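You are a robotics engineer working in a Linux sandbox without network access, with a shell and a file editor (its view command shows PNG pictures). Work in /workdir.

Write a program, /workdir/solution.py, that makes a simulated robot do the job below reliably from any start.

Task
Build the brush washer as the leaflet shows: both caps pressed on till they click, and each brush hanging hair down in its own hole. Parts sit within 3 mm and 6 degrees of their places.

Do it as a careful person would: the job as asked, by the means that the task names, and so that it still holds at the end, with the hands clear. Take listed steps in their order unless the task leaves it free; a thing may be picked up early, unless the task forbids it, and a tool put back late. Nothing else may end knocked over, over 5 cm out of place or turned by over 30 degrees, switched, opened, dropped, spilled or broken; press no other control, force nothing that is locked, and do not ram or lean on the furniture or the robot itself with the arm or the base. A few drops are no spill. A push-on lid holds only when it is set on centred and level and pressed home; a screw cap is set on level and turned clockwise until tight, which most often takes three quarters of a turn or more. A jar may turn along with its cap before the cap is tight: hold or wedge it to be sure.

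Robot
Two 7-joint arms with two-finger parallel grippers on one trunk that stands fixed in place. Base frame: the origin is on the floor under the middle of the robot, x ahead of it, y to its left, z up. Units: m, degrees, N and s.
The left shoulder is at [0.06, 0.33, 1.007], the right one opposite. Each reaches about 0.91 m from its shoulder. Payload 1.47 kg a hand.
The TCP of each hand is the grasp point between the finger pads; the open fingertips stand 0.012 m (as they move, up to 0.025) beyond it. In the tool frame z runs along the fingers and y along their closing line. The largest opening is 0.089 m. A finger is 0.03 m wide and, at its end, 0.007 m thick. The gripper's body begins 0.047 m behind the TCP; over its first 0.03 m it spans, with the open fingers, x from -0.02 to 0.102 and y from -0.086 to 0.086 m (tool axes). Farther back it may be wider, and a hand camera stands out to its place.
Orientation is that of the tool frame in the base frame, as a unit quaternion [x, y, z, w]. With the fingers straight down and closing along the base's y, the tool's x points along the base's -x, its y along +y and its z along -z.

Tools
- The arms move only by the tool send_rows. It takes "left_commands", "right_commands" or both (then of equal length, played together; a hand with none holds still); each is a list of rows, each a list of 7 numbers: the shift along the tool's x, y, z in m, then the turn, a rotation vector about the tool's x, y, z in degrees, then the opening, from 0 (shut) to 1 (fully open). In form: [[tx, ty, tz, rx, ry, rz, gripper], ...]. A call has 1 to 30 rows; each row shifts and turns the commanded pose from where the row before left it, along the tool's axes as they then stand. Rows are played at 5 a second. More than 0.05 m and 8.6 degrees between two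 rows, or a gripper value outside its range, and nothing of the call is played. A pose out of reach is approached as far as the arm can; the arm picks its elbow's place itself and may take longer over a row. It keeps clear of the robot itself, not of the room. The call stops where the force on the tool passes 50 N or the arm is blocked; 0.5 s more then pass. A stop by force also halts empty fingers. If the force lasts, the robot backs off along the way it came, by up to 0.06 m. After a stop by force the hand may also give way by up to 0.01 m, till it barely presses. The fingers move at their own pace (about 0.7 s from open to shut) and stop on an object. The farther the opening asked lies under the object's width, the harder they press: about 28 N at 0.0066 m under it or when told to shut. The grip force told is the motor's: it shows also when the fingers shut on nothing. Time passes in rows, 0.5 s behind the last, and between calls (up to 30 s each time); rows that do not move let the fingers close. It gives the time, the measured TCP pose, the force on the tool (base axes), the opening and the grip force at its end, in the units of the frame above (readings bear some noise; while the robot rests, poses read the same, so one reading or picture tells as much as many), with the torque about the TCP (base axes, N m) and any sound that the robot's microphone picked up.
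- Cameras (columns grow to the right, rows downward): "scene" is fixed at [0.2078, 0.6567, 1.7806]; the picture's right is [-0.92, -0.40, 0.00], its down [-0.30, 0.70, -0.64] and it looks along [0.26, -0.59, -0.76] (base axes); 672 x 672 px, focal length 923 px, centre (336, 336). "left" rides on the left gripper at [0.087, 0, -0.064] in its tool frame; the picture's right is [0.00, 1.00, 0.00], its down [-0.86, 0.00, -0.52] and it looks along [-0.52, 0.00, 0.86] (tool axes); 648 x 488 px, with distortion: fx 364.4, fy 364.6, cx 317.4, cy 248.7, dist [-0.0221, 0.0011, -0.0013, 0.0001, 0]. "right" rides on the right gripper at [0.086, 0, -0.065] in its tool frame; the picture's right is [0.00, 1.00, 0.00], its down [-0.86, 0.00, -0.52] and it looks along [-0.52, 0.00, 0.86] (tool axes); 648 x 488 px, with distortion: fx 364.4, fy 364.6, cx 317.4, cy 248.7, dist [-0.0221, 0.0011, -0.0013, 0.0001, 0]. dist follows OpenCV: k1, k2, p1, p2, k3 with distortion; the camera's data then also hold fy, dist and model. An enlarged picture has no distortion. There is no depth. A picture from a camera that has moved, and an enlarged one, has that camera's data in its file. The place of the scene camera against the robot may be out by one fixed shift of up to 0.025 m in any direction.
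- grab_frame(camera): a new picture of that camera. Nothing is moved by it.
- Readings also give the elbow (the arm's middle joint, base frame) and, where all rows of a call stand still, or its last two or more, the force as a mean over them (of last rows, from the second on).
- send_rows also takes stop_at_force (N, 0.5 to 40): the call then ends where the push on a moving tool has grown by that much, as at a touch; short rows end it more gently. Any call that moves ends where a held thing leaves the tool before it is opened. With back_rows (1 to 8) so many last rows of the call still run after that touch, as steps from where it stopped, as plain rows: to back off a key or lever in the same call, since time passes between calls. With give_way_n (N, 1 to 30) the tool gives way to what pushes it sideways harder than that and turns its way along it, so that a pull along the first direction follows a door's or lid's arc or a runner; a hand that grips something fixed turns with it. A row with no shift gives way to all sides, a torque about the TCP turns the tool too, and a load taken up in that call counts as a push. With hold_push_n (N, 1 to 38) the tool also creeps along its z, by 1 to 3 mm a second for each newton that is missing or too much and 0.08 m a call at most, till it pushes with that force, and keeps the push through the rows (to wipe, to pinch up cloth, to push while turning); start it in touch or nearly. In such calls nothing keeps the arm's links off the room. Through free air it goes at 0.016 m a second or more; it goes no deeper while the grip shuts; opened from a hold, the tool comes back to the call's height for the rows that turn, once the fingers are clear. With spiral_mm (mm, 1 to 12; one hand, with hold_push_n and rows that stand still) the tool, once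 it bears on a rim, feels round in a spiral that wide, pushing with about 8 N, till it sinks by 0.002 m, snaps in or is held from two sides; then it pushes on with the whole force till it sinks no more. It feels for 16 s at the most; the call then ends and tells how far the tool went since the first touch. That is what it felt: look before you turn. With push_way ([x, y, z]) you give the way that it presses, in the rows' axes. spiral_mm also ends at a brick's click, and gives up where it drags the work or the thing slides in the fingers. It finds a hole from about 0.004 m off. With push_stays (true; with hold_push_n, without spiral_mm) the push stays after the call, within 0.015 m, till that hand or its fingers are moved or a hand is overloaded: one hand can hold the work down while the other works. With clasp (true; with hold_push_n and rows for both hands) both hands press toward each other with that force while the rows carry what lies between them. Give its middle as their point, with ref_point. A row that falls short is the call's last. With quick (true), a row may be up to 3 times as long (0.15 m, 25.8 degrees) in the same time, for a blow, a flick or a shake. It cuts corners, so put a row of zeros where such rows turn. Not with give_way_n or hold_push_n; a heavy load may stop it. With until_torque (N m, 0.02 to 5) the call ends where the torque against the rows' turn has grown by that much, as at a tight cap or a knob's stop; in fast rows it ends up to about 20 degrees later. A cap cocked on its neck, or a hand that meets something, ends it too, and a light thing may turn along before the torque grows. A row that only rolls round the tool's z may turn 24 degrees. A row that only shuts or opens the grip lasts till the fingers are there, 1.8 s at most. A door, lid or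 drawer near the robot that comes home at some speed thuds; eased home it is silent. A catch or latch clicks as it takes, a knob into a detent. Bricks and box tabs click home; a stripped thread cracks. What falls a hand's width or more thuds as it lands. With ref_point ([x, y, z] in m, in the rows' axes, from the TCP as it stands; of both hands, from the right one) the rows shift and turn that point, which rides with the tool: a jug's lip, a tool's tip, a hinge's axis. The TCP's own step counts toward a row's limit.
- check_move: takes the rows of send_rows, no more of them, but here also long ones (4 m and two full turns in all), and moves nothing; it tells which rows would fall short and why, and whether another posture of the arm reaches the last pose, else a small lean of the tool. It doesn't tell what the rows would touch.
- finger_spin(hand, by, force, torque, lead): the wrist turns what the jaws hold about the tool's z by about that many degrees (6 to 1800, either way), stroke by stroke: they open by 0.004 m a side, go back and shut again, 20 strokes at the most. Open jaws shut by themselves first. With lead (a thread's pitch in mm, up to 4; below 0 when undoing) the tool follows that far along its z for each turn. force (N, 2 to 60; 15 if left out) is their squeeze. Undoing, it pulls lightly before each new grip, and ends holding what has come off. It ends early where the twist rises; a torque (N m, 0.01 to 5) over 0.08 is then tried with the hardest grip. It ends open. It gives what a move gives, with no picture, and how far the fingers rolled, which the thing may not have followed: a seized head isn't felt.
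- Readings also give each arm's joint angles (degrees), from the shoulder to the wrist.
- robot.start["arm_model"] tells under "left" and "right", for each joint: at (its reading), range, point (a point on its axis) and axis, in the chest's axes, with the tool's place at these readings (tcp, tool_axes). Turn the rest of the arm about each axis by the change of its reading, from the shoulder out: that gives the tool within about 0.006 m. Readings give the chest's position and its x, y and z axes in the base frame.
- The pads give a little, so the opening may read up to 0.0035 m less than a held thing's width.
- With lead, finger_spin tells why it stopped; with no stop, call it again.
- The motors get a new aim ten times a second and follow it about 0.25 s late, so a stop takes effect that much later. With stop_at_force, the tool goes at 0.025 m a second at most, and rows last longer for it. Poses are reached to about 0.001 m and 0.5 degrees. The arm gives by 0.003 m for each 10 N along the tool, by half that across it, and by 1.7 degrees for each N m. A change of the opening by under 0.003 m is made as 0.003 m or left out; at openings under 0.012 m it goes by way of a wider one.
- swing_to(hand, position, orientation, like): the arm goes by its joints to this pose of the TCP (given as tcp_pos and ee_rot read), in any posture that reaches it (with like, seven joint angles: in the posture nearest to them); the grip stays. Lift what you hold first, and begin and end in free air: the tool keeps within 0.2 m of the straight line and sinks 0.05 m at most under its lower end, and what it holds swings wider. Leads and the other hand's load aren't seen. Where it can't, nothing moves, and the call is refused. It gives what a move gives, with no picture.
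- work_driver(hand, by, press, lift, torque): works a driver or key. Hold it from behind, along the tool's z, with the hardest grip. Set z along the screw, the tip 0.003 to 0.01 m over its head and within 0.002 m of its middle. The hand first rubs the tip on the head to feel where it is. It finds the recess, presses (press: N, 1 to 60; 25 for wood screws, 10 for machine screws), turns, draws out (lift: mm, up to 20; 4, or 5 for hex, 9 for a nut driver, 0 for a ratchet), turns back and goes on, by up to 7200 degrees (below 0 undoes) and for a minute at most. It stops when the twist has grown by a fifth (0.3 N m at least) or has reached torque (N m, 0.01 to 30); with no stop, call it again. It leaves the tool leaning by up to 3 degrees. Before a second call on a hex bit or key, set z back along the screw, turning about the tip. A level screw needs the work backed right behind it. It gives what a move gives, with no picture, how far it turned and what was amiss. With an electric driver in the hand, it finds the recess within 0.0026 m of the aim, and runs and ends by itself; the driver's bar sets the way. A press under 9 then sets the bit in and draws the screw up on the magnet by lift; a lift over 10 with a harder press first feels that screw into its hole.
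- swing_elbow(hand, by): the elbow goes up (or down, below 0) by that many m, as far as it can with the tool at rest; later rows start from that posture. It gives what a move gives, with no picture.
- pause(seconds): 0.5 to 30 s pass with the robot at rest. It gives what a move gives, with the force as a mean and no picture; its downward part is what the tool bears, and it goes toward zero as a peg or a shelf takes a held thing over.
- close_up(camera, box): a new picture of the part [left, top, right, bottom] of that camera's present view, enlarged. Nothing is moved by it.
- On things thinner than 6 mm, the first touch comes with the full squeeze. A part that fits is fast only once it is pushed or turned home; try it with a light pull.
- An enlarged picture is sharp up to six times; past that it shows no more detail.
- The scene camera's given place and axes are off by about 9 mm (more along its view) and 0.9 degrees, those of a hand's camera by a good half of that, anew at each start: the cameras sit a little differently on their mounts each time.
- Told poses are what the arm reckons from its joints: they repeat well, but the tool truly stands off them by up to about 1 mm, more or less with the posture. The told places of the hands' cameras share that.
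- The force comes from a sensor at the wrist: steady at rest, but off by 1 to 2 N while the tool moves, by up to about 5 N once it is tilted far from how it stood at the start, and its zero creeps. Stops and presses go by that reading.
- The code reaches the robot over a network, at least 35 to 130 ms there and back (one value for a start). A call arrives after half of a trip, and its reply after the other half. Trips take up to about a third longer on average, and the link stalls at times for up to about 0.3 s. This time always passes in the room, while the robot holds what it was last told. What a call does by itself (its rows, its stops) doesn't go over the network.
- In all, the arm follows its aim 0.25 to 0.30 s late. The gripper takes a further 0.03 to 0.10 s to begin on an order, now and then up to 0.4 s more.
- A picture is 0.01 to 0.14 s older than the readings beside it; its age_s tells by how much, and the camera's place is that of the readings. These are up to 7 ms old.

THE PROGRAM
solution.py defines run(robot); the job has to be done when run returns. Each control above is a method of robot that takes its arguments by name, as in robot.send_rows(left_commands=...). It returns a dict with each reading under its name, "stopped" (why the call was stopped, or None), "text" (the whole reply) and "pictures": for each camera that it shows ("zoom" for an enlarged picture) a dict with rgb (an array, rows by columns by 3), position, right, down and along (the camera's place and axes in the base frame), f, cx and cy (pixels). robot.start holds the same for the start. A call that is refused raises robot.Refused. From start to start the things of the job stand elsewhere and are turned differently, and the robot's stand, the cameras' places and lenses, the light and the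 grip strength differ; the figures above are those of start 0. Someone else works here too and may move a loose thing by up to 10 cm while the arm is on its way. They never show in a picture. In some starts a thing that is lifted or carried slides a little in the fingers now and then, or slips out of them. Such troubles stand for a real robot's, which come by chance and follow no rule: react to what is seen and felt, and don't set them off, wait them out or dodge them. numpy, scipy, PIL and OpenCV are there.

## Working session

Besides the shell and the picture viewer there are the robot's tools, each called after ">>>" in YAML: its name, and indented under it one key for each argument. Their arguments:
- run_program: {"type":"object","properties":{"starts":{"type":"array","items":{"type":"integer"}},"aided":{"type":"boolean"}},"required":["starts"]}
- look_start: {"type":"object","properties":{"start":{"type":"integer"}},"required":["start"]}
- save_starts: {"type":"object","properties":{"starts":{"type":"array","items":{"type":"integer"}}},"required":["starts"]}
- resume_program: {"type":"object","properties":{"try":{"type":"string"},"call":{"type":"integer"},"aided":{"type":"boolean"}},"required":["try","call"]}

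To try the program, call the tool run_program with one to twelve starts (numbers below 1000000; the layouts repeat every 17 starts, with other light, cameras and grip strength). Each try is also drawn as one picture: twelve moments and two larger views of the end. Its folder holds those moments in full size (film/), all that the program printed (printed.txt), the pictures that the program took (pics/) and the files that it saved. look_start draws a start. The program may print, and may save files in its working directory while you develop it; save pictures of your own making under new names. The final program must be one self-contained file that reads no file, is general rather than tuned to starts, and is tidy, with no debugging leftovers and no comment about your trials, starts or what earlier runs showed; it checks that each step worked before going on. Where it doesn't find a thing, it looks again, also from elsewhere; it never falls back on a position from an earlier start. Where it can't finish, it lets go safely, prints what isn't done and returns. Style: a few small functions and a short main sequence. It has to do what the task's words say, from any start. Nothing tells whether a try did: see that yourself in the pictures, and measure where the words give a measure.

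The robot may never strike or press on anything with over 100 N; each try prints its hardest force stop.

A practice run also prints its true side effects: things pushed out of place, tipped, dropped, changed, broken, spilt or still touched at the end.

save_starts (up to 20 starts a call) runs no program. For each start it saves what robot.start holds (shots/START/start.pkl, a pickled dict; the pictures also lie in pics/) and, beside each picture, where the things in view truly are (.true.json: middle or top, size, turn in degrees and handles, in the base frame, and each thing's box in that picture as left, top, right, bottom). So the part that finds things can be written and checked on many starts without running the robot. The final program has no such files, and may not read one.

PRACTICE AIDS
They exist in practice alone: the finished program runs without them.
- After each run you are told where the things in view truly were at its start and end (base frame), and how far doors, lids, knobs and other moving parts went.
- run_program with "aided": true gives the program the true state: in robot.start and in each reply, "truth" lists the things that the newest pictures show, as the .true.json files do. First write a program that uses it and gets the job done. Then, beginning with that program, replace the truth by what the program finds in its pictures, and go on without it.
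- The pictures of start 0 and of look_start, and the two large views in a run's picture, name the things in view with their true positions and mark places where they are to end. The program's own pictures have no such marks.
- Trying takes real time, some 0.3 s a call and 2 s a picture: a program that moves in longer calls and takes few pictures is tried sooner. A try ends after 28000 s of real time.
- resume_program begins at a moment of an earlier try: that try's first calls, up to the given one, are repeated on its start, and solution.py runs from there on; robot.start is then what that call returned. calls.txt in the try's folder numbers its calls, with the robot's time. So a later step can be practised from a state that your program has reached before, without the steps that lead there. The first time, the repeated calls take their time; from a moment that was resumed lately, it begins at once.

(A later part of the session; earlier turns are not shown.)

```bash
cd /workdir && ls && wc -l dev/src/*.py dev/harness.py solution.py && cat dev/mk.sh && cat dev/src/a_geo.py dev/src/b_parts.py
```

```text
dev
out
pics
runs
shots
solution.py
start0
   189 dev/src/a_geo.py
   118 dev/src/b_parts.py
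   228 dev/src/c_see.py
   162 dev/src/d_arm.py
   467 dev/src/e_job.py
   111 dev/harness.py
  1275 solution.py
  2550 total
#!/bin/bash
# mk.sh [final]
cd /workdir
if [ "$1" = final ]; then cat dev/src/*.py > solution.py; else cat dev/src/*.py dev/harness.py $1 > solution.py; fi
python3 -c "import ast;ast.parse(open('solution.py').read())" && python3 -c "import solution" && wc -l solution.py
"""Builds the brush washer: pot, sieve, posts, rail, caps and brushes, in the leaflet's order.

Every part is a small solid model. Its pose is found by fitting the model's edges to pictures of the
hand cameras: where it lies, how it sits in the fingers, and where it has to go.
"""
from contextlib import suppress
from dataclasses import dataclass, field, replace
from functools import cached_property, lru_cache
from itertools import pairwise, product
from operator import itemgetter

import cv2
import numpy as np
from scipy.optimize import least_squares
from scipy.spatial.transform import Rotation

MM = 0.001
UP = np.array([0.0, 0.0, 1.0])
TABLE = 0.76


# ---------------------------------------------------------------- poses (4 x 4, metres, degrees)

def pose(place=(0, 0, 0), axes=np.eye(3)):
    result = np.eye(4)
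    result[:3, :3], result[:3, 3] = axes, place
    return result


def turn(*vector):
    return Rotation.from_rotvec(vector, degrees=True).as_matrix()


def angles(axes):
    return Rotation.from_matrix(axes[:3, :3]).as_rotvec(degrees=True)


def put(frame, points):
    return np.asarray(points) @ frame[:3, :3].T + frame[:3, 3]


def moved(frame, shift=(0, 0, 0), rotation=(0, 0, 0), pivot=None):
    """The frame turned about a pivot and then shifted, both along the base's axes."""
    pivot = frame[:3, 3] if pivot is None else pivot
    return pose(pivot + shift, turn(*rotation)) @ pose(-pivot) @ frame


def raised(frame, height):
    return moved(frame, height * UP)


def between(start, end, pace, degrees=8):
    """Poses from start to end, at most so many metres and degrees apart."""
    shift, rotation = end[:3, 3] - start[:3, 3], angles(end @ inverse(start))
    count = int(max(length(shift) / pace, length(rotation) / degrees)) + 1
    return [moved(start, share * shift, share * rotation) for share in np.linspace(0, 1, count + 1)]


def leaning(heading, tilt):
    """Tool axes: fingers down and tilted toward the heading, the camera on the upper side."""
    return turn(0, 0, heading) @ turn(180, 0, 0) @ turn(0, tilt, 0)


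def bearing(vector):
    return np.degrees(np.arctan2(vector[1], vector[0]))


def unit(vectors):
    return vectors / (np.linalg.norm(vectors, axis=-1, keepdims=True) + 1e-12)


inverse = np.linalg.inv
length = np.linalg.norm


# ---------------------------------------------------------------- solid models (given in mm)

def drum(z0, z1, r0, r1=None, x=0, y=0):
    return x, y, z0, z1, r0, r0 if r1 is None else r1, 0, 0


def slab(z0, z1, half_x, half_y, x=0, y=0, corner=0):
    return x, y, z0, z1, corner, corner, half_x - corner, half_y - corner


def lathe(*profile, x=0, y=0):
    """Drums along a profile of (height, radius) pairs."""
    return [drum(a[0], b[0], a[1], b[1], x, y) for a, b in zip(profile, profile[1:]) if b[0] > a[0]]


def rim(block, share, spacing):
    """Points and tangents round a block, at a share of its height."""
    x, y, z0, z1, r0, r1, half_x, half_y = block
    radius, parts = r0 + share * (r1 - r0), []
    for quarter in range(4):
        axes = turn(0, 0, 90 * quarter)[:2, :2]
        a, b = (half_x, half_y) if quarter % 2 == 0 else (half_y, half_x)
        side = spread(2 * b, spacing) * 2 * b - b
        arc = spread(radius * np.pi / 2, spacing) * np.pi / 2
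        out = np.column_stack([np.cos(np.r_[0 * side, arc]), np.sin(np.r_[0 * side, arc])])
        centre = np.column_stack([np.full(len(out), a), np.r_[side, b + 0 * arc]])
        parts.append(np.hstack([(centre + radius * out) @ axes.T + (x, y), out[:, ::-1] * (-1, 1) @ axes.T]))
    flat = np.vstack(parts)
    return np.insert(flat, (2, 4), (z0 + share * (z1 - z0), 0), axis=1)


def flanks(block, eye, spacing):
    """Points and tangents on the two lines where a drum's side turns away from the eye."""
    x, y, z0, z1, r0, r1, half_x, half_y = block
    away = np.hypot(eye[0] - x, eye[1] - y)
    radius = r0 + (r1 - r0) * (eye[2] - z0) / (z1 - z0)
    lines = [np.empty((0, 6))]
    for sign in (1, -1) if half_x == half_y == 0 and abs(radius) < away else ():
        angle = np.arctan2(eye[1] - y, eye[0] - x) + sign * np.arccos(radius / away)
        low, high = (np.array([x + r * np.cos(angle), y + r * np.sin(angle), z]) for r, z in ((r0, z0), (r1, z1)))
        along, sight = high - low, unit(eye - low)
        points = low + spread(length(np.cross(along, sight)), spacing)[:, None] * along
        lines.append(np.hstack([points, np.broadcast_to(unit(along), points.shape)]))
    return np.vstack(lines)


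def spread(size, spacing):
    count = int(round(size / spacing))
    return (np.arange(count) + 0.5) / max(count, 1)


class Shape:
    """Drums and slabs, with others cut out of them; hollows are holes that show no clear edges."""

    def __init__(self, solids, holes=(), hollows=()):
        self.blocks = np.array([*solids, *holes, *hollows], float) * MM
        self.solids, self.drawn = len(solids), len(solids) + len(holes)

    def distance(self, points):
        """About the distance to the surface, below zero inside."""
        x, y, z0, z1, r0, r1, half_x, half_y = self.blocks.T.astype(np.float32)
        px, py, pz = np.moveaxis(np.asarray(points, np.float32)[..., None], -2, 0)
        u, v = abs(px - x) - half_x, abs(py - y) - half_y
        flat = np.hypot(np.maximum(u, 0), np.maximum(v, 0)) + np.minimum(np.maximum(u, v), 0)
        radius = r0 + (r1 - r0) * np.clip((pz - z0) / (z1 - z0), 0, 1)
        each = np.maximum(flat - radius, np.maximum(z0 - pz, pz - z1))
        return np.maximum(each[..., :self.solids].min(-1), -each[..., self.solids:].min(-1, initial=1))

    @cached_property
    def points(self):
        """Points all over the solids' sides."""
        return np.vstack([rim(block, share, 6 * MM)[:, :3] for block in self.blocks[:self.solids]
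                          for share in np.linspace(0, 1, int((block[3] - block[2]) / (8 * MM)) + 2)])

    def edges(self, eye, spacing):
        """Points and tangents of all creases and of the outline seen from the eye."""
        rims = np.vstack([rim(block, share, spacing) for block in self.blocks[:self.drawn] for share in (0, 1)])
        rims = rims[np.unique(rims[:, :3].round(5), axis=0, return_index=True)[1]]
        round_it = np.radians(np.arange(7.5, 360, 15))[:, None, None]
        probes = rims[:, :3] + 0.2 * MM * (np.sin(round_it) * UP + np.cos(round_it) * np.cross(rims[:, 3:], UP))
        bend = abs((self.distance(probes) < 0).mean(0) - 0.5)
        sight = 0.3 * MM * unit(eye - rims[:, :3])
        grazed = self.distance([rims[:, :3] + sight, rims[:, :3] - sight]).min(0) > 0
        rims = rims[((bend > 0.1) | grazed) & (bend < 0.45)]
        lines = np.vstack([rims, *(flanks(block, eye, spacing) for block in self.blocks)])
        lines = lines[abs(self.distance(lines[:, :3])) < 0.1 * MM]
        return lines[:, :3], lines[:, 3:]


@dataclass(eq=False)
class Body:
    shape: Shape
    pose: np.ndarray = None

    def distance(self, points):
        return self.shape.distance(put(inverse(self.pose), points))

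    @property
    def points(self):
        return put(self.pose, self.shape.points)


def gaps(movers, others):
    """The small distances between the movers on one side and the table and the others on the other."""
    found = []
    for mover in movers:
        mine = mover.points
        found.append(mine[:, 2] - TABLE)
        for other in others:
            theirs = other.points
            for body, own, points in ((other, theirs, mine), (mover, mine, theirs)):
                near = ((points > own.min(0) - 0.03) & (points < own.max(0) + 0.03)).all(1)
                found.append(body.distance(points[near]))
    return np.concatenate(found)


# ---------------------------------------------------------------- the parts (mm; origin at the foot, z up)

def both(make, apart=95):
    return [block for side in (-1, 1) for block in make(apart * side)]


BASE = Shape([slab(4.4, 10.4, 119.9, 67.9, corner=3), drum(12, 17.5, 33.7, y=-30), slab(12, 18, 74.8, 20.9, y=36),
              *both(lambda x: [drum(12, 27.3, 12.35, x=x, y=36)])],
             [drum(12, 17.5, 30.3, y=-30), slab(12, 18, 72.1, 18.2, y=36),
              *both(lambda x: [drum(12, 27.3, 5.2, x=x, y=36)])])
TRAY = Shape([slab(14.5, 16, 120, 100, corner=20.5)], hollows=[slab(14.5, 16, 116.6, 96.6, corner=17.1)])
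POT = Shape(lathe((0, 27.5), (1.5, 29), (56, 29)), lathe((4, 26), (55, 26), (56, 27.5)))
SIEVE = Shape([drum(10, 12, 24.3), drum(12, 59, 2), *lathe((59, 7.9), (72, 7.9), (74, 6))],
              [drum(10, 12, 2.8, x=13.5 * np.cos(a), y=13.5 * np.sin(a)) for a in np.arange(6) * np.pi / 3])
POST = Shape(lathe((0, 3.5), (1.5, 5), (14, 5), (14, 7), (138.5, 7), (139, 6.6), (139, 4), (157.5, 4), (159, 2.5)))
RAIL = Shape([slab(0, 10, 108, 15)],
             [drum(0, 10, 7.12, x=x) for x in (-48, 0, 48)] + both(lambda x: [drum(0, 10, 4.63, x=x)]))
CAP = Shape(lathe((0, 10), (13, 10), (16, 7)), lathe((0, 5.25), (1, 4.25), (13, 4.25)))
BRUSH = Shape(lathe((0, 0.4), (10, 3.2), (19, 4.4), (26, 3.9), (26, 4.2), (59, 5), (59, 5.3), (66, 5.9), (110, 5.9),
                    (110, 10.3), (115, 10.3), (115, 5.9), (160, 5.9), (171, 4.4), (172.8, 3.3), (173.7, 1.8), (174, 0)))
CAMERA = Shape([slab(-92, -55, 18, 16, x=88), slab(-125, -80, 20, 6, x=55)])
ALL_ROUND = range(0, 360, 4)


@lru_cache
def hand_shape(opening):
    """Fingers and gripper body in the tool's frame."""
    half = opening / MM / 2
    tip = np.sqrt(55 ** 2 - (half - 9) ** 2) - 30
    finger = ((-45, 0, 15, 0, 7), (-50, -10, 10, 7, 13), (-58, -40, 12, 2, 20), (-85, -55, 8, 10, 42))
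    return Shape([slab(tip + z0, tip + z1, half_x, (y1 - y0) / 2, y=side * (half + (y0 + y1) / 2))
                  for z0, z1, half_x, y0, y1 in finger for side in (-1, 1)]
                 + [slab(-75, -43, 24, 52), slab(-145, -75, 38, 52), slab(-117, -76, 11, 16, x=-46),
                    drum(-185, -145, 50), drum(-290, -185, 70)])


def rest(height=0, lean=0, yaws=(0,)):
    """A way to lie on a floor, and the yaws at which that looks different."""
    return pose(height * MM * UP, turn(0, lean, 0)), yaws


def grip(tilt, own, tool):
    """The pose in the tool's frame of a part whose own point lies at the tool's point."""
    return pose(np.array(tool) * MM, leaning(0, tilt).T) @ pose(-np.array(own) * MM)


def spins(step):
    return [pose(axes=turn(0, 0, angle)) for angle in range(0, 360, step)]


def seat(x, y, z):
    return pose(np.array([x, y, z]) * MM)


@dataclass(eq=False)
class Thing(Body):
    name: str = ""
    colour: tuple = ()
    painted: tuple = ()         # own points that show this colour
    rests: tuple = ()           # as it is laid out, and then as it may end after a fall
    seat: np.ndarray = field(default_factory=pose)  # its place in the base's frame
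    built: bool = False
    mishaps: int = 0

    @property
    def spots(self):
        return put(self.pose, np.array(self.painted) * MM)


@dataclass(eq=False)
class Part(Thing):
    width: float = 0            # between the shut fingers
    opening: float = 0          # of the fingers on the way to it and away
    grips: tuple = ()
    symmetry: tuple = ()        # turns that leave it the same
    rolls: tuple = (pose(),)    # what the shutting fingers may do to it
    on: tuple = ()              # the things that take it
    stroke: float = 0           # from first meeting them to its place
    mouths: tuple = ((0, 0, 0),)  # own points that meet them
    origin: np.ndarray = None   # where it was taken from


def kit():
    """The base, the trays, and the parts in the order in which the leaflet puts them on."""
    base = Thing(BASE, name="base", colour=(65, 73, 79), rests=[rest(yaws=ALL_ROUND)],
                 painted=[(0, 0, 12), *product((-100, 100), (-50, 10), (12,))])
    trays = [Thing(TRAY, name="tray", colour=(128, 131, 130), rests=[rest(yaws=range(0, 180, 3))],
                   painted=[(0, 0, 4), *product((-95, 30, 95), (-80, 0, 88), (4,))]) for _ in range(2)]
    pot = Part(POT, name="pot", colour=(115, 115, 117), painted=[(0, 0, 30), *product((-20, 20), (-20, 20), (54,))],
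               rests=[rest(), rest(29, 90, ALL_ROUND)], symmetry=spins(15), width=0.058, opening=0.085,
               grips=[grip(31, (0, 0, 44), (0, 0, 0)), grip(75, (0, 0, 40), (0, 0, 0))],
               seat=seat(0, -30, 12), on=[base], stroke=0.006)
    sieve = Part(SIEVE, name="sieve", colour=(48, 48, 50), painted=[(0, 0, 68)],
                 rests=[rest(yaws=range(0, 60, 15)), rest(26.6, 105.3, ALL_ROUND)], symmetry=spins(60),
                 width=0.016, opening=0.034, grips=[grip(31, (0, 0, 66), (0, 0, 12)), grip(85, (0, 0, 66), (0, 0, 22))],
                 seat=seat(0, -30, 16), on=[pot], stroke=0.052)
    posts = [Part(POST, name="post", colour=(105, 105, 105), painted=[(0, 0, z) for z in (130, 90, 50)],
                  rests=[rest(2), rest(7, 90, ALL_ROUND)], symmetry=spins(15), width=0.014, opening=0.034,
                  grips=[grip(tilt, (0, 0, 119), (0, 0, z)) for tilt, z in ((33, 10), (46, 10), (60, 10), (80, 21.5))],
                  seat=seat(x, 36, 14), on=[base], stroke=0.014) for x in (95, -95)]
    rail = Part(RAIL, name="rail", colour=(142, 112, 78), painted=[(x, 0, 10) for x in (24, -24, 72, -72)],
                rests=[rest(yaws=range(0, 180, 3))], symmetry=spins(180), width=0.03, opening=0.04,
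                grips=[grip(tilt, (x, 0, 2), (-14, 0, 24.4)) for tilt in (20, 32) for x in (20, -48)],
                rolls=[pose(abs(roll) * 0.26 * MM * UP, turn(roll, 0, 0)) for roll in (0, -6, 6)],
                seat=seat(0, 36, 153), on=posts, stroke=0.02, mouths=[(0.095, 0, 0), (-0.095, 0, 0)])
    caps = [Part(CAP, name="cap", colour=(42, 42, 43), painted=[(0, 0, 10), *product((-5, 5), (-5, 5), (10,))],
                 rests=[rest(), rest(10, 90, ALL_ROUND)], symmetry=spins(15), width=0.02, opening=0.036,
                 grips=[grip(tilt, (0, 0, 5.5), (-12, 0, 22)) for tilt in (45, 33, 80)],
                 seat=post.seat @ seat(0, 0, 149), on=[post], stroke=0.01) for post in posts]
    colours = {"orange": (146, 68, 29), "teal": (32, 86, 86), "pink": (145, 68, 95)}
    brushes = [Part(BRUSH, name=f"{name} brush", colour=colours[name], painted=[(0, 0, z) for z in (100, 75, 130, 160)],
                    rests=[rest(height, lean, ALL_ROUND) for height, lean in ((14, 90), (3.2, 86.3), (21.5, 95.6))],
                    symmetry=spins(10), width=0.012, opening=0.03,
                    grips=[grip(tilt, (0, 0, 134), (0, 0, z)) for tilt, z in ((75, 16), (80, 21))],
                    seat=seat(x, 36, 53), on=[rail], stroke=0.11) for name, x in zip(colours, (-48, 0, 48))]
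    return base, trays, [pot, sieve, *posts, rail, *caps, *brushes]
```

```bash
cd /workdir && cat dev/src/c_see.py
```

```text
# ---------------------------------------------------------------- seeing

COMPASS = np.radians(np.arange(0, 180, 15))


class Lens:
    """Where a camera is, and how it maps points to a picture's pixels."""

    def __init__(self, picture, camera):
        self.camera, self.focal = camera, picture["f"]
        self.centre, self.size = np.array([picture["cx"], picture["cy"]]), np.array(picture["rgb"].shape[1::-1])

    @property
    def eye(self):
        return self.camera[:3, 3]

    def depth(self, points):
        return (points - self.eye) @ self.camera[:3, 2]

    def pixels(self, points):
        local = (points - self.eye) @ self.camera[:3, :3]
        return local[..., :2] / np.maximum(local[..., 2:], 0.01) * self.focal + self.centre

    def shows(self, points, border=4):
        pixels = self.pixels(points)
        return ((pixels > border) & (pixels < self.size - border)).all(-1)


class View(Lens):
    """An undistorted picture, prepared for finding edges and colours."""

    def __init__(self, picture, camera):
        super().__init__(picture, camera)
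        self.shade = np.log(cv2.GaussianBlur(picture["rgb"].astype(np.float32), (0, 0), 0.8) + 10)
        self.faint = 3 * np.median(length(np.diff(self.shade, axis=1), axis=2)) + 0.01
        down, right = np.gradient(self.shade, axis=(0, 1))
        grain = ((right + 1j * down) ** 2).sum(2)
        grain /= abs(grain) + self.faint ** 2
        self.grain = cv2.GaussianBlur(np.dstack([grain.real, grain.imag]), (0, 0), 1.2)

    def read(self, layer, points, shifts=np.zeros((1, 3))):
        """A layer's values at the points (columns) under each shift (rows); zero outside the picture."""
        if not len(shifts) or not len(points):
            return np.zeros((len(shifts), len(points), *layer.shape[2:]))
        if len(shifts) > 30000:
            return np.vstack([self.read(layer, points, half) for half in np.array_split(shifts, 2)])
        x, y, z = (np.float32((points - self.eye) @ axis) + np.float32(shifts @ axis)[:, None]
                   for axis in self.camera[:3, :3].T)
        scale = float(self.focal) / np.maximum(z, 0.01)
        return cv2.remap(layer, x * scale + float(self.centre[0]), y * scale + float(self.centre[1]), cv2.INTER_LINEAR)

    def likeness(self, colour, gloss):
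        """How well each pixel matches the colour, which may be brighter or darker by about e to the gloss."""
        shade = np.log(np.float32(colour) + 10)
        light = (self.shade - shade).mean(2)
        tint = length(self.shade - shade - light[..., None], axis=2)
        return np.exp(-(light / gloss) ** 4 - (tint / (0.2 + 0.3 * shade.std())) ** 4)

    def sample(self, pixels):
        grid = pixels.astype(np.float32).reshape(len(pixels), -1, 2)
        found = cv2.remap(self.shade, grid, None, cv2.INTER_LINEAR, borderMode=cv2.BORDER_REPLICATE)
        return found.reshape(*pixels.shape[:-1], 3)


def in_sight(points, lens, bodies):
    """Which points are in the picture and hidden by none of the bodies."""
    seen, ways, far = lens.shows(points), unit(lens.eye - points), length(lens.eye - points, axis=1)
    for body in bodies:
        rays, gone = np.flatnonzero(seen), np.full(len(points), 0.6 * MM)
        for least in np.geomspace(0.2 * MM, 0.01, 40):
            free = body.distance(points[rays] + ways[rays] * gone[rays, None])
            seen[rays] = free > -0.12 * MM
            gone[rays] += np.maximum(free, least)
            rays = rays[seen[rays] & (gone[rays] < far[rays])]
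            if not len(rays):
                break
    return seen


def outline(body, view, others, spacing=7):
    """The body's edge points and tangents that the view shows, so many pixels apart, in its own frame."""
    step = spacing * length(body.points - view.eye, axis=1).min() / view.focal
    points, tangents = body.shape.edges(put(inverse(body.pose), view.eye), step)
    keep = in_sight(put(body.pose, points), view, [body, *others])
    return points[keep], tangents[keep]


def match(view, points, tangents, reach):
    """For each edge point: its normal across the line of sight, the gap (m) to the picture's edge, a weight."""
    pixels = view.pixels(points)
    along = unit(view.pixels(points + tangents * 1e-4) - pixels)
    across = along[:, ::-1] * (1, -1)
    steps = np.arange(-np.ceil(reach) - 2, np.ceil(reach) + 3)
    grid = (pixels[:, None, None] + across[:, None, None] * steps[:, None, None]
            + along[:, None, None] * np.arange(-2, 3)[:, None])
    profile = view.sample(grid).mean(2)
    slope = length(profile[:, 2:] - profile[:, :-2], axis=2) / 2
    before, here, after, steps = slope[:, :-2], slope[:, 1:-1], slope[:, 2:], steps[2:-2]
    strength = np.where((here >= before) & (here > after), here ** 2 / (here ** 2 + view.faint ** 2), 0)
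    offsets = steps + 0.5 * (after - before) / np.maximum(2 * here - before - after, 1e-6)
    merit = strength * np.exp(-2 * np.minimum(offsets / reach, 3) ** 2)
    best = np.arange(len(points)), merit.argmax(1)
    normals = unit(np.cross(tangents, points - view.eye))
    pixels_per_metre = ((view.pixels(points + normals * 1e-4) - pixels) * across).sum(1) / 1e-4
    return normals, np.clip(offsets[best], -reach - 1, reach + 1) / pixels_per_metre, merit[best]


def fit(body, view, others, slack, pivot=None, reaches=(5, 4, 3, 3, 2, 2)):
    """Shifts and turns the body (slack: mm and degrees along the base's axes) onto the picture's edges.

    Returns the share of its edges that the picture then shows, in the direction where that is least."""
    slack = np.r_[np.array(slack[:3]) * MM, np.radians(slack[3:])] + 1e-7
    anchor = np.zeros(3) if pivot is None else put(inverse(body.pose), pivot)
    own_points, own_tangents = outline(body, view, others)
    if len(own_points) < 12:
        return 0
    total = np.zeros(6)
    for reach in reaches:
        points, pivot = put(body.pose, own_points), put(body.pose, anchor)
        normals, gaps, weights = match(view, points, own_tangents @ body.pose[:3, :3].T, reach)
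        rows = np.hstack([normals, np.cross(points - pivot, normals)])
        noise = np.hypot(0.5 * view.depth(points) / view.focal, 0.1 * MM)
        weighted = rows.T * weights / noise ** 2 * 30 / len(points)
        step = np.linalg.solve(weighted @ rows + np.diag(slack ** -2), weighted @ gaps - total / slack ** 2)
        body.pose, total = moved(body.pose, step[:3], np.degrees(step[3:]), pivot), total + step
    shares = (normals @ view.camera[:3, :2] @ [np.cos(COMPASS), np.sin(COMPASS)]) ** 4 + 1e-6
    return (weights @ shares / shares.sum(0)).min()


def grid(view, point, reach, pitch, axes=np.eye(3)):
    """Shifts in the plane of the first two axes, so many pixels apart."""
    step = pitch * view.depth(point) / view.focal
    steps = np.arange(-(reach // step), reach // step + 1) * step
    return np.stack(np.meshgrid(steps, steps), -1).reshape(-1, 2) @ axes[:, :2].T


def scan(thing, view, others, frames, shifts, paint=None):
    """Scores the thing in each frame (rows) under each shift (columns)."""
    points, tangents = (values[::len(values) // 120 + 1] for values in outline(thing, view, others))
    scores = np.zeros((len(frames), len(shifts)))
    for score, frame in zip(scores, frames):
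        score[:] = 1 if paint is None else view.read(paint, replace(thing, pose=frame).spots, shifts).mean(1)
        score[score < 0.6] = 0
        u, v = unit(view.pixels(put(frame, points + tangents * 1e-4)) - view.pixels(put(frame, points))).T
        grain = view.read(view.grain, put(frame, points), shifts[score > 0])
        score[score > 0] *= np.tensordot(grain, np.float32([v * v - u * u, -2 * u * v]).T) / max(len(u), 1)
    return scores


def peak(scores):
    return np.unravel_index(scores.argmax(), scores.shape)


@dataclass
class Play:
    """How a thing may differ from its guessed pose: what is tried, and the slack of the fit."""
    slack: tuple
    turns: tuple
    lifts: tuple = (0,)


YAWS = [(0, 0, angle) for angle in (0, -1.5, 1.5, -3, 3)]
RESTING = Play((5, 5, 0, 0, 0, 5), YAWS)
STANDING = Play((5, 5, 0, 2, 2, 0), list(product((0, -2, 2), (0, -2, 2), (0,))))
LEANING = Play((0.4, 0.4, 0.3, 2, 2, 0), YAWS[:1])
FREE = Play((8, 8, 8, 1.5, 1.5, 3), YAWS, range(-24, 25, 4))
HELD = Play((4, 0.7, 3, 0.5, 5, 0.5), [(0, angle, 0) for angle in (0, -2, 2, -4, 4, -7, 7)], (0, -3, 3, -6, 6))


def snap(thing, view, others, reach, play):
    """Moves a thing to where it fits the picture best. Returns it at that pose, and how well it fits."""
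    pivot, plane = (10 * MM * UP, view.camera[:3, :3]) if play is HELD else (thing.spots[0], np.eye(3))
    shifts = grid(view, thing.spots[0], reach, 2.5, plane)
    frames = [moved(thing.pose, 0, turned, pivot) for turned in play.turns]
    row, best = peak(scan(thing, view, others, frames, shifts) * (1 - 0.1 * length(shifts, axis=1) / reach))
    frame, pivot = moved(frames[row], shifts[best]), pivot + shifts[best]
    if play is LEANING:
        frame, pivot = moved(thing.pose, 0, np.degrees(np.cross(UP, shifts[best]) / 0.15)), thing.pose[:3, 3]
    thing = replace(thing, pose=frame)
    return thing, fit(thing, view, others, play.slack, pivot)


def locate(thing, view, others, reach=12 * MM, play=None):
    """Finds a thing near its pose. Returns it at the new pose, and how well it fits."""
    if play is None:
        play = RESTING if thing.shape is not POST or thing.pose[2, 2] < 0.9 else LEANING if thing.built else STANDING
    guesses = [replace(thing, pose=raised(thing.pose, lift * MM)) for lift in play.lifts]
    trials = [snap(guess, view, others, reach, play) for guess in guesses]
    best = np.argmax([score * (1 - 0.01 * abs(lift)) for (_, score), lift in zip(trials, play.lifts)])
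    return max(snap(trials[best][0], view, others, 5 * MM, play), trials[best], key=lambda trial: trial[1])


def triangulate(thing, views):
    """Finds a thing that may lie askew on top of others, in views from several sides, each with what hides it.

    Returns it at the new pose, and how well it fits."""
    middle, across = thing.points.mean(0), unit(thing.pose[:3, 1] * (1, 1, 0))
    turns = np.array(list(product(range(-16, 17, 8), range(-24, 25, 3), (-2.5, 0, 2.5))))
    frames = [moved(thing.pose, 0, turned, middle) for turned in turns @ [np.cross(across, UP), across, UP]]
    shifts = np.array(list(product(range(-14, 15, 2), range(-14, 15, 2), range(-12, 37, 3)))) * MM
    scores = sum(scan(thing, view, others, frames, shifts) for view, others in views)
    row, best = peak(scores * (1 - 0.004 * length(turns, axis=1))[:, None])
    thing = replace(thing, pose=moved(frames[row], shifts[best]))
    scores = [fit(thing, view, others, (2, 2, 2, 2, 2, 2), middle + shifts[best]) for view, others in views * 3]
    return thing, np.mean(scores[-len(views):])


def search(thing, view, others, middle, floor):
    """Looks for a resting thing round a point of the table. Returns the likely finds, the best first."""
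    finds, paint = [], view.likeness(thing.colour, 1.2 if thing.mishaps else 0.6)
    for frame, yaws in thing.rests if thing.mishaps else thing.rests[:1]:
        offset = middle - replace(thing, pose=frame).spots[0]
        trial = replace(thing, pose=moved(frame, (*offset[:2], TABLE + 3 * MM)))
        pivot = trial.spots[0]
        shifts = grid(view, pivot, 0.2, 2)
        shifts = shifts[(length(shifts, axis=1) < 0.2) & (view.read(paint, pivot[None], shifts)[:, 0] > 0.5)]
        frames = [moved(trial.pose, 0, (0, 0, yaw), pivot) for yaw in yaws]
        scores = scan(trial, view, [], frames, shifts, paint)
        for _ in range(6 if len(shifts) else 0):
            row, best = peak(scores)
            lift = floor(pivot + shifts[best]) - TABLE - 3 * MM
            guess = replace(thing, pose=moved(frames[row], shifts[best] + lift * UP))
            if in_sight(guess.spots, view, others).mean() > 0.5:
                finds.append(locate(guess, view, others, reach=5 * MM))
            scores[:, length(shifts - shifts[best], axis=1) < 0.015] = 0
    return [find for find, score in sorted(finds, key=lambda find: -find[1]) if score > 0.2][:10]
```

```bash
cd /workdir && cat dev/src/d_arm.py
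```

```text
# ---------------------------------------------------------------- an arm

WIDE = 0.0888
REACH = 0.645
ABOVE_ALL = TABLE + 0.27
HOME_JOINTS = [-126.3, 73.8, 137.7, 137.3, -55.3, 77.9, 24.9]


class Mishap(Exception):
    """A step that did not work."""


def camera_pose(picture):
    axes = np.column_stack([picture["right"], picture["down"], picture["along"]])
    return pose(picture["position"], Rotation.from_matrix(axes).as_matrix())


class Arm:
    def __init__(self, robot, side):
        self.robot, self.side, self.reading = robot, side, robot.start
        sign = 1 if side == "left" else -1
        self.shoulder = np.array(robot.start["chest position"]) + (0.06, 0.33 * sign, 0)
        self.home = pose(self.shoulder + (0.36, 0.12 * sign, 0.093), leaning(0, 31))
        self.sample = robot.start["pictures"][side]
        self.mount, self.mount_error = inverse(self.tool) @ camera_pose(self.sample), np.eye(4)
        self.opening, self.load = WIDE, None

    def sense(self, name):
        return np.array(self.reading[f"{self.side}_{name}"])

    @property
    def tool(self):
        return pose(self.sense("tcp_pos"), Rotation.from_quat(self.sense("ee_rot")).as_matrix())

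    def bodies(self, tool):
        """The hand and what it holds, with the tool at this pose."""
        if self.load is None:
            return [Body(hand_shape(self.opening), tool)]
        return [Body(hand_shape(self.load.width), tool), replace(self.load, pose=tool @ self.load.pose)]

    def room(self, tool, things):
        """How far the hand and its load are from the things, with the tool at this pose."""
        return gaps([*self.bodies(tool), Body(CAMERA, tool)], things).min()

    def stretch(self, tool):
        """How far the arm has to reach for this pose."""
        wrist = (put(tool, (0, 0, -0.247)) - self.shoulder) @ tool[:3, :3]
        return np.hypot(wrist[2], length(wrist[:2]) - 0.076)

    def strain(self, tool):
        """How awkward this pose is for the arm."""
        easy = leaning(bearing(tool[:3, 3] - self.shoulder), 0)
        twist = np.degrees(np.arccos(np.clip(tool[:3, 1] @ easy[:, 1], -1, 1)))
        return (max(self.stretch(tool) - 0.59, 0) / 0.015) ** 2 + (twist / 40) ** 2 + (tool[2, 1] / 0.04) ** 2

    def drawn_in(self, tool):
        """The pose, moved toward the shoulder till it is well within reach."""
        while self.stretch(tool) > REACH - 0.01:
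            tool = moved(tool, 0.004 * unit((self.shoulder - tool[:3, 3]) * (1, 1, 0.3)))
        return tool

    def rows(self, poses):
        steps = [inverse(a) @ b for a, b in pairwise(poses)]
        return [[*step[:3, 3].tolist(), *angles(step).tolist(), self.opening / WIDE] for step in steps]

    def can_pass(self, *stops):
        reply = self.robot.check_move(**{f"{self.side}_commands": self.rows([self.tool, *stops])})
        return not any("fall short" in key for key in reply)

    def send(self, rows, **options):
        """Plays the rows. Returns whether they ran to their end."""
        for first in range(0, len(rows), 30):
            self.reading = self.robot.send_rows(**{f"{self.side}_commands": rows[first:first + 30]}, **options)
            if self.load and self.sense("grip_width") < self.load.width - 0.006:
                lost, self.load = self.load, None
                lost.pose = self.tool @ lost.pose
                raise Mishap(f"the {lost.name} slipped out of the fingers")
            if self.reading["stopped"]:
                return False
        return True

    def go(self, *stops, pace=0.04):
        """Goes through the poses; on a long way down toward the table, slowly and ready to stop at a touch."""
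        poses = [self.tool] + [step for leg in pairwise([self.tool, *stops]) for step in between(*leg, pace)[1:]]
        guard = {"stop_at_force": 12} if stops[-1][2, 3] < min(self.tool[2, 3] - 0.016, ABOVE_ALL) else {}
        if not self.send(self.rows(poses), **guard):
            raise Mishap(f"the {self.side} arm was stopped: {self.reading['stopped']}")

    def lift(self, height, pace=0.04):
        goal = raised(self.tool, height)
        self.go(self.drawn_in(goal) if height > 0.04 else goal, pace=pace)

    def toward(self, tool, point):
        """The present pose, shifted so that a point of the load, or else the TCP, is where that pose has it."""
        point = put(self.load.pose, point) if self.load else np.zeros(3)
        return moved(self.tool, put(tool, point) - put(self.tool, point))

    def sink(self, tool, steps, point=(0, 0, 0)):
        """Comes down to a pose in short steps (mm), each of which takes out the sideways error."""
        for step in steps:
            self.go(self.toward(raised(tool, step * MM), point))

    def feel(self, tool, point=(0, 0, 0), force=4):
        """Goes toward a pose till the hand meets something. Returns whether it got there."""
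        return self.send(self.rows(between(self.tool, self.toward(tool, point), 0.005)), stop_at_force=force)

    def set_fingers(self, opening):
        self.opening = opening
        self.send(self.rows([self.tool] * 2))

    def swing(self, joints):
        model = self.robot.start["arm_model"][self.side]
        tool = pose(model["tcp"], np.transpose(model["tool_axes"]))
        for angle, at, point, axis in reversed(list(zip(joints, model["at"], model["point"], model["axis"]))):
            tool = moved(tool, 0, (angle - at) * unit(np.array(axis)), np.array(point))
        place, axes = tool[:3, 3] + self.robot.start["chest position"], Rotation.from_matrix(tool[:3, :3])
        self.reading = self.robot.swing_to(hand=self.side, position=place.tolist(), like=joints.tolist(),
                                           orientation=axes.as_quat().tolist())

    def unwind(self):
        """Brings the joints to the posture from which every move begins, in stages if need be."""
        for stages in (1, 3):
            if abs(self.sense("joint angles") - HOME_JOINTS).max() > 15:
                with suppress(self.robot.Refused):
                    for joints in np.linspace(self.sense("joint angles"), HOME_JOINTS, stages + 1)[1:]:
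                        self.swing(joints)

    def over(self, point, distance, heading=0, tilt=31):
        """The tool pose from which the camera looks at a point."""
        axes = leaning(bearing(point - self.shoulder) + heading, tilt)
        return self.drawn_in(pose(point - axes @ put(self.mount, distance * UP), axes))

    def lens(self, tool):
        return Lens(self.sample, tool @ self.mount @ self.mount_error)

    def vantage(self, tool, points, things):
        """The free pose nearest to this one from which the camera sees the points past the hand and its load."""
        shifts = np.array(list(product(np.linspace(-0.2, 0, 11), np.linspace(-0.2, 0.2, 21), (0, 0.04))))
        for shift in sorted(shifts, key=lambda shift: length(shift * (2, 1, 1))):
            trial = moved(tool, shift)
            lens = self.lens(trial)
            if (self.stretch(trial) < REACH - 0.01 and lens.shows(points, 60).all()
                    and in_sight(points, lens, self.bodies(trial)).all() and self.room(trial, things) > 0.008):
                return trial
        raise Mishap(f"the {self.side} camera has no clear view")

    def look(self, points=None, margin=0.02):
        """A new picture: the whole view, or enlarged round some points."""
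        self.reading = self.robot.pause(seconds=0.5)
        lens = self.lens(self.tool)
        middle = half = lens.size / 2
        if points is not None:
            pixels = np.clip(lens.pixels(points), 0, lens.size)
            scale = lens.focal / max(lens.depth(points).mean(), 0.03)
            wanted = np.maximum(np.ptp(pixels, axis=0) / 2 + margin * scale, 0.04 * scale)
            half = half * np.clip((wanted / half).max(), 0.2, 1)
            middle = np.clip((pixels.min(0) + pixels.max(0)) / 2, half, lens.size - half)
        box = np.r_[middle - half, middle + half].round().astype(int).tolist()
        picture = self.robot.close_up(camera=self.side, box=box)["pictures"]["zoom"]
        return View(picture, camera_pose(picture) @ self.mount_error)
```

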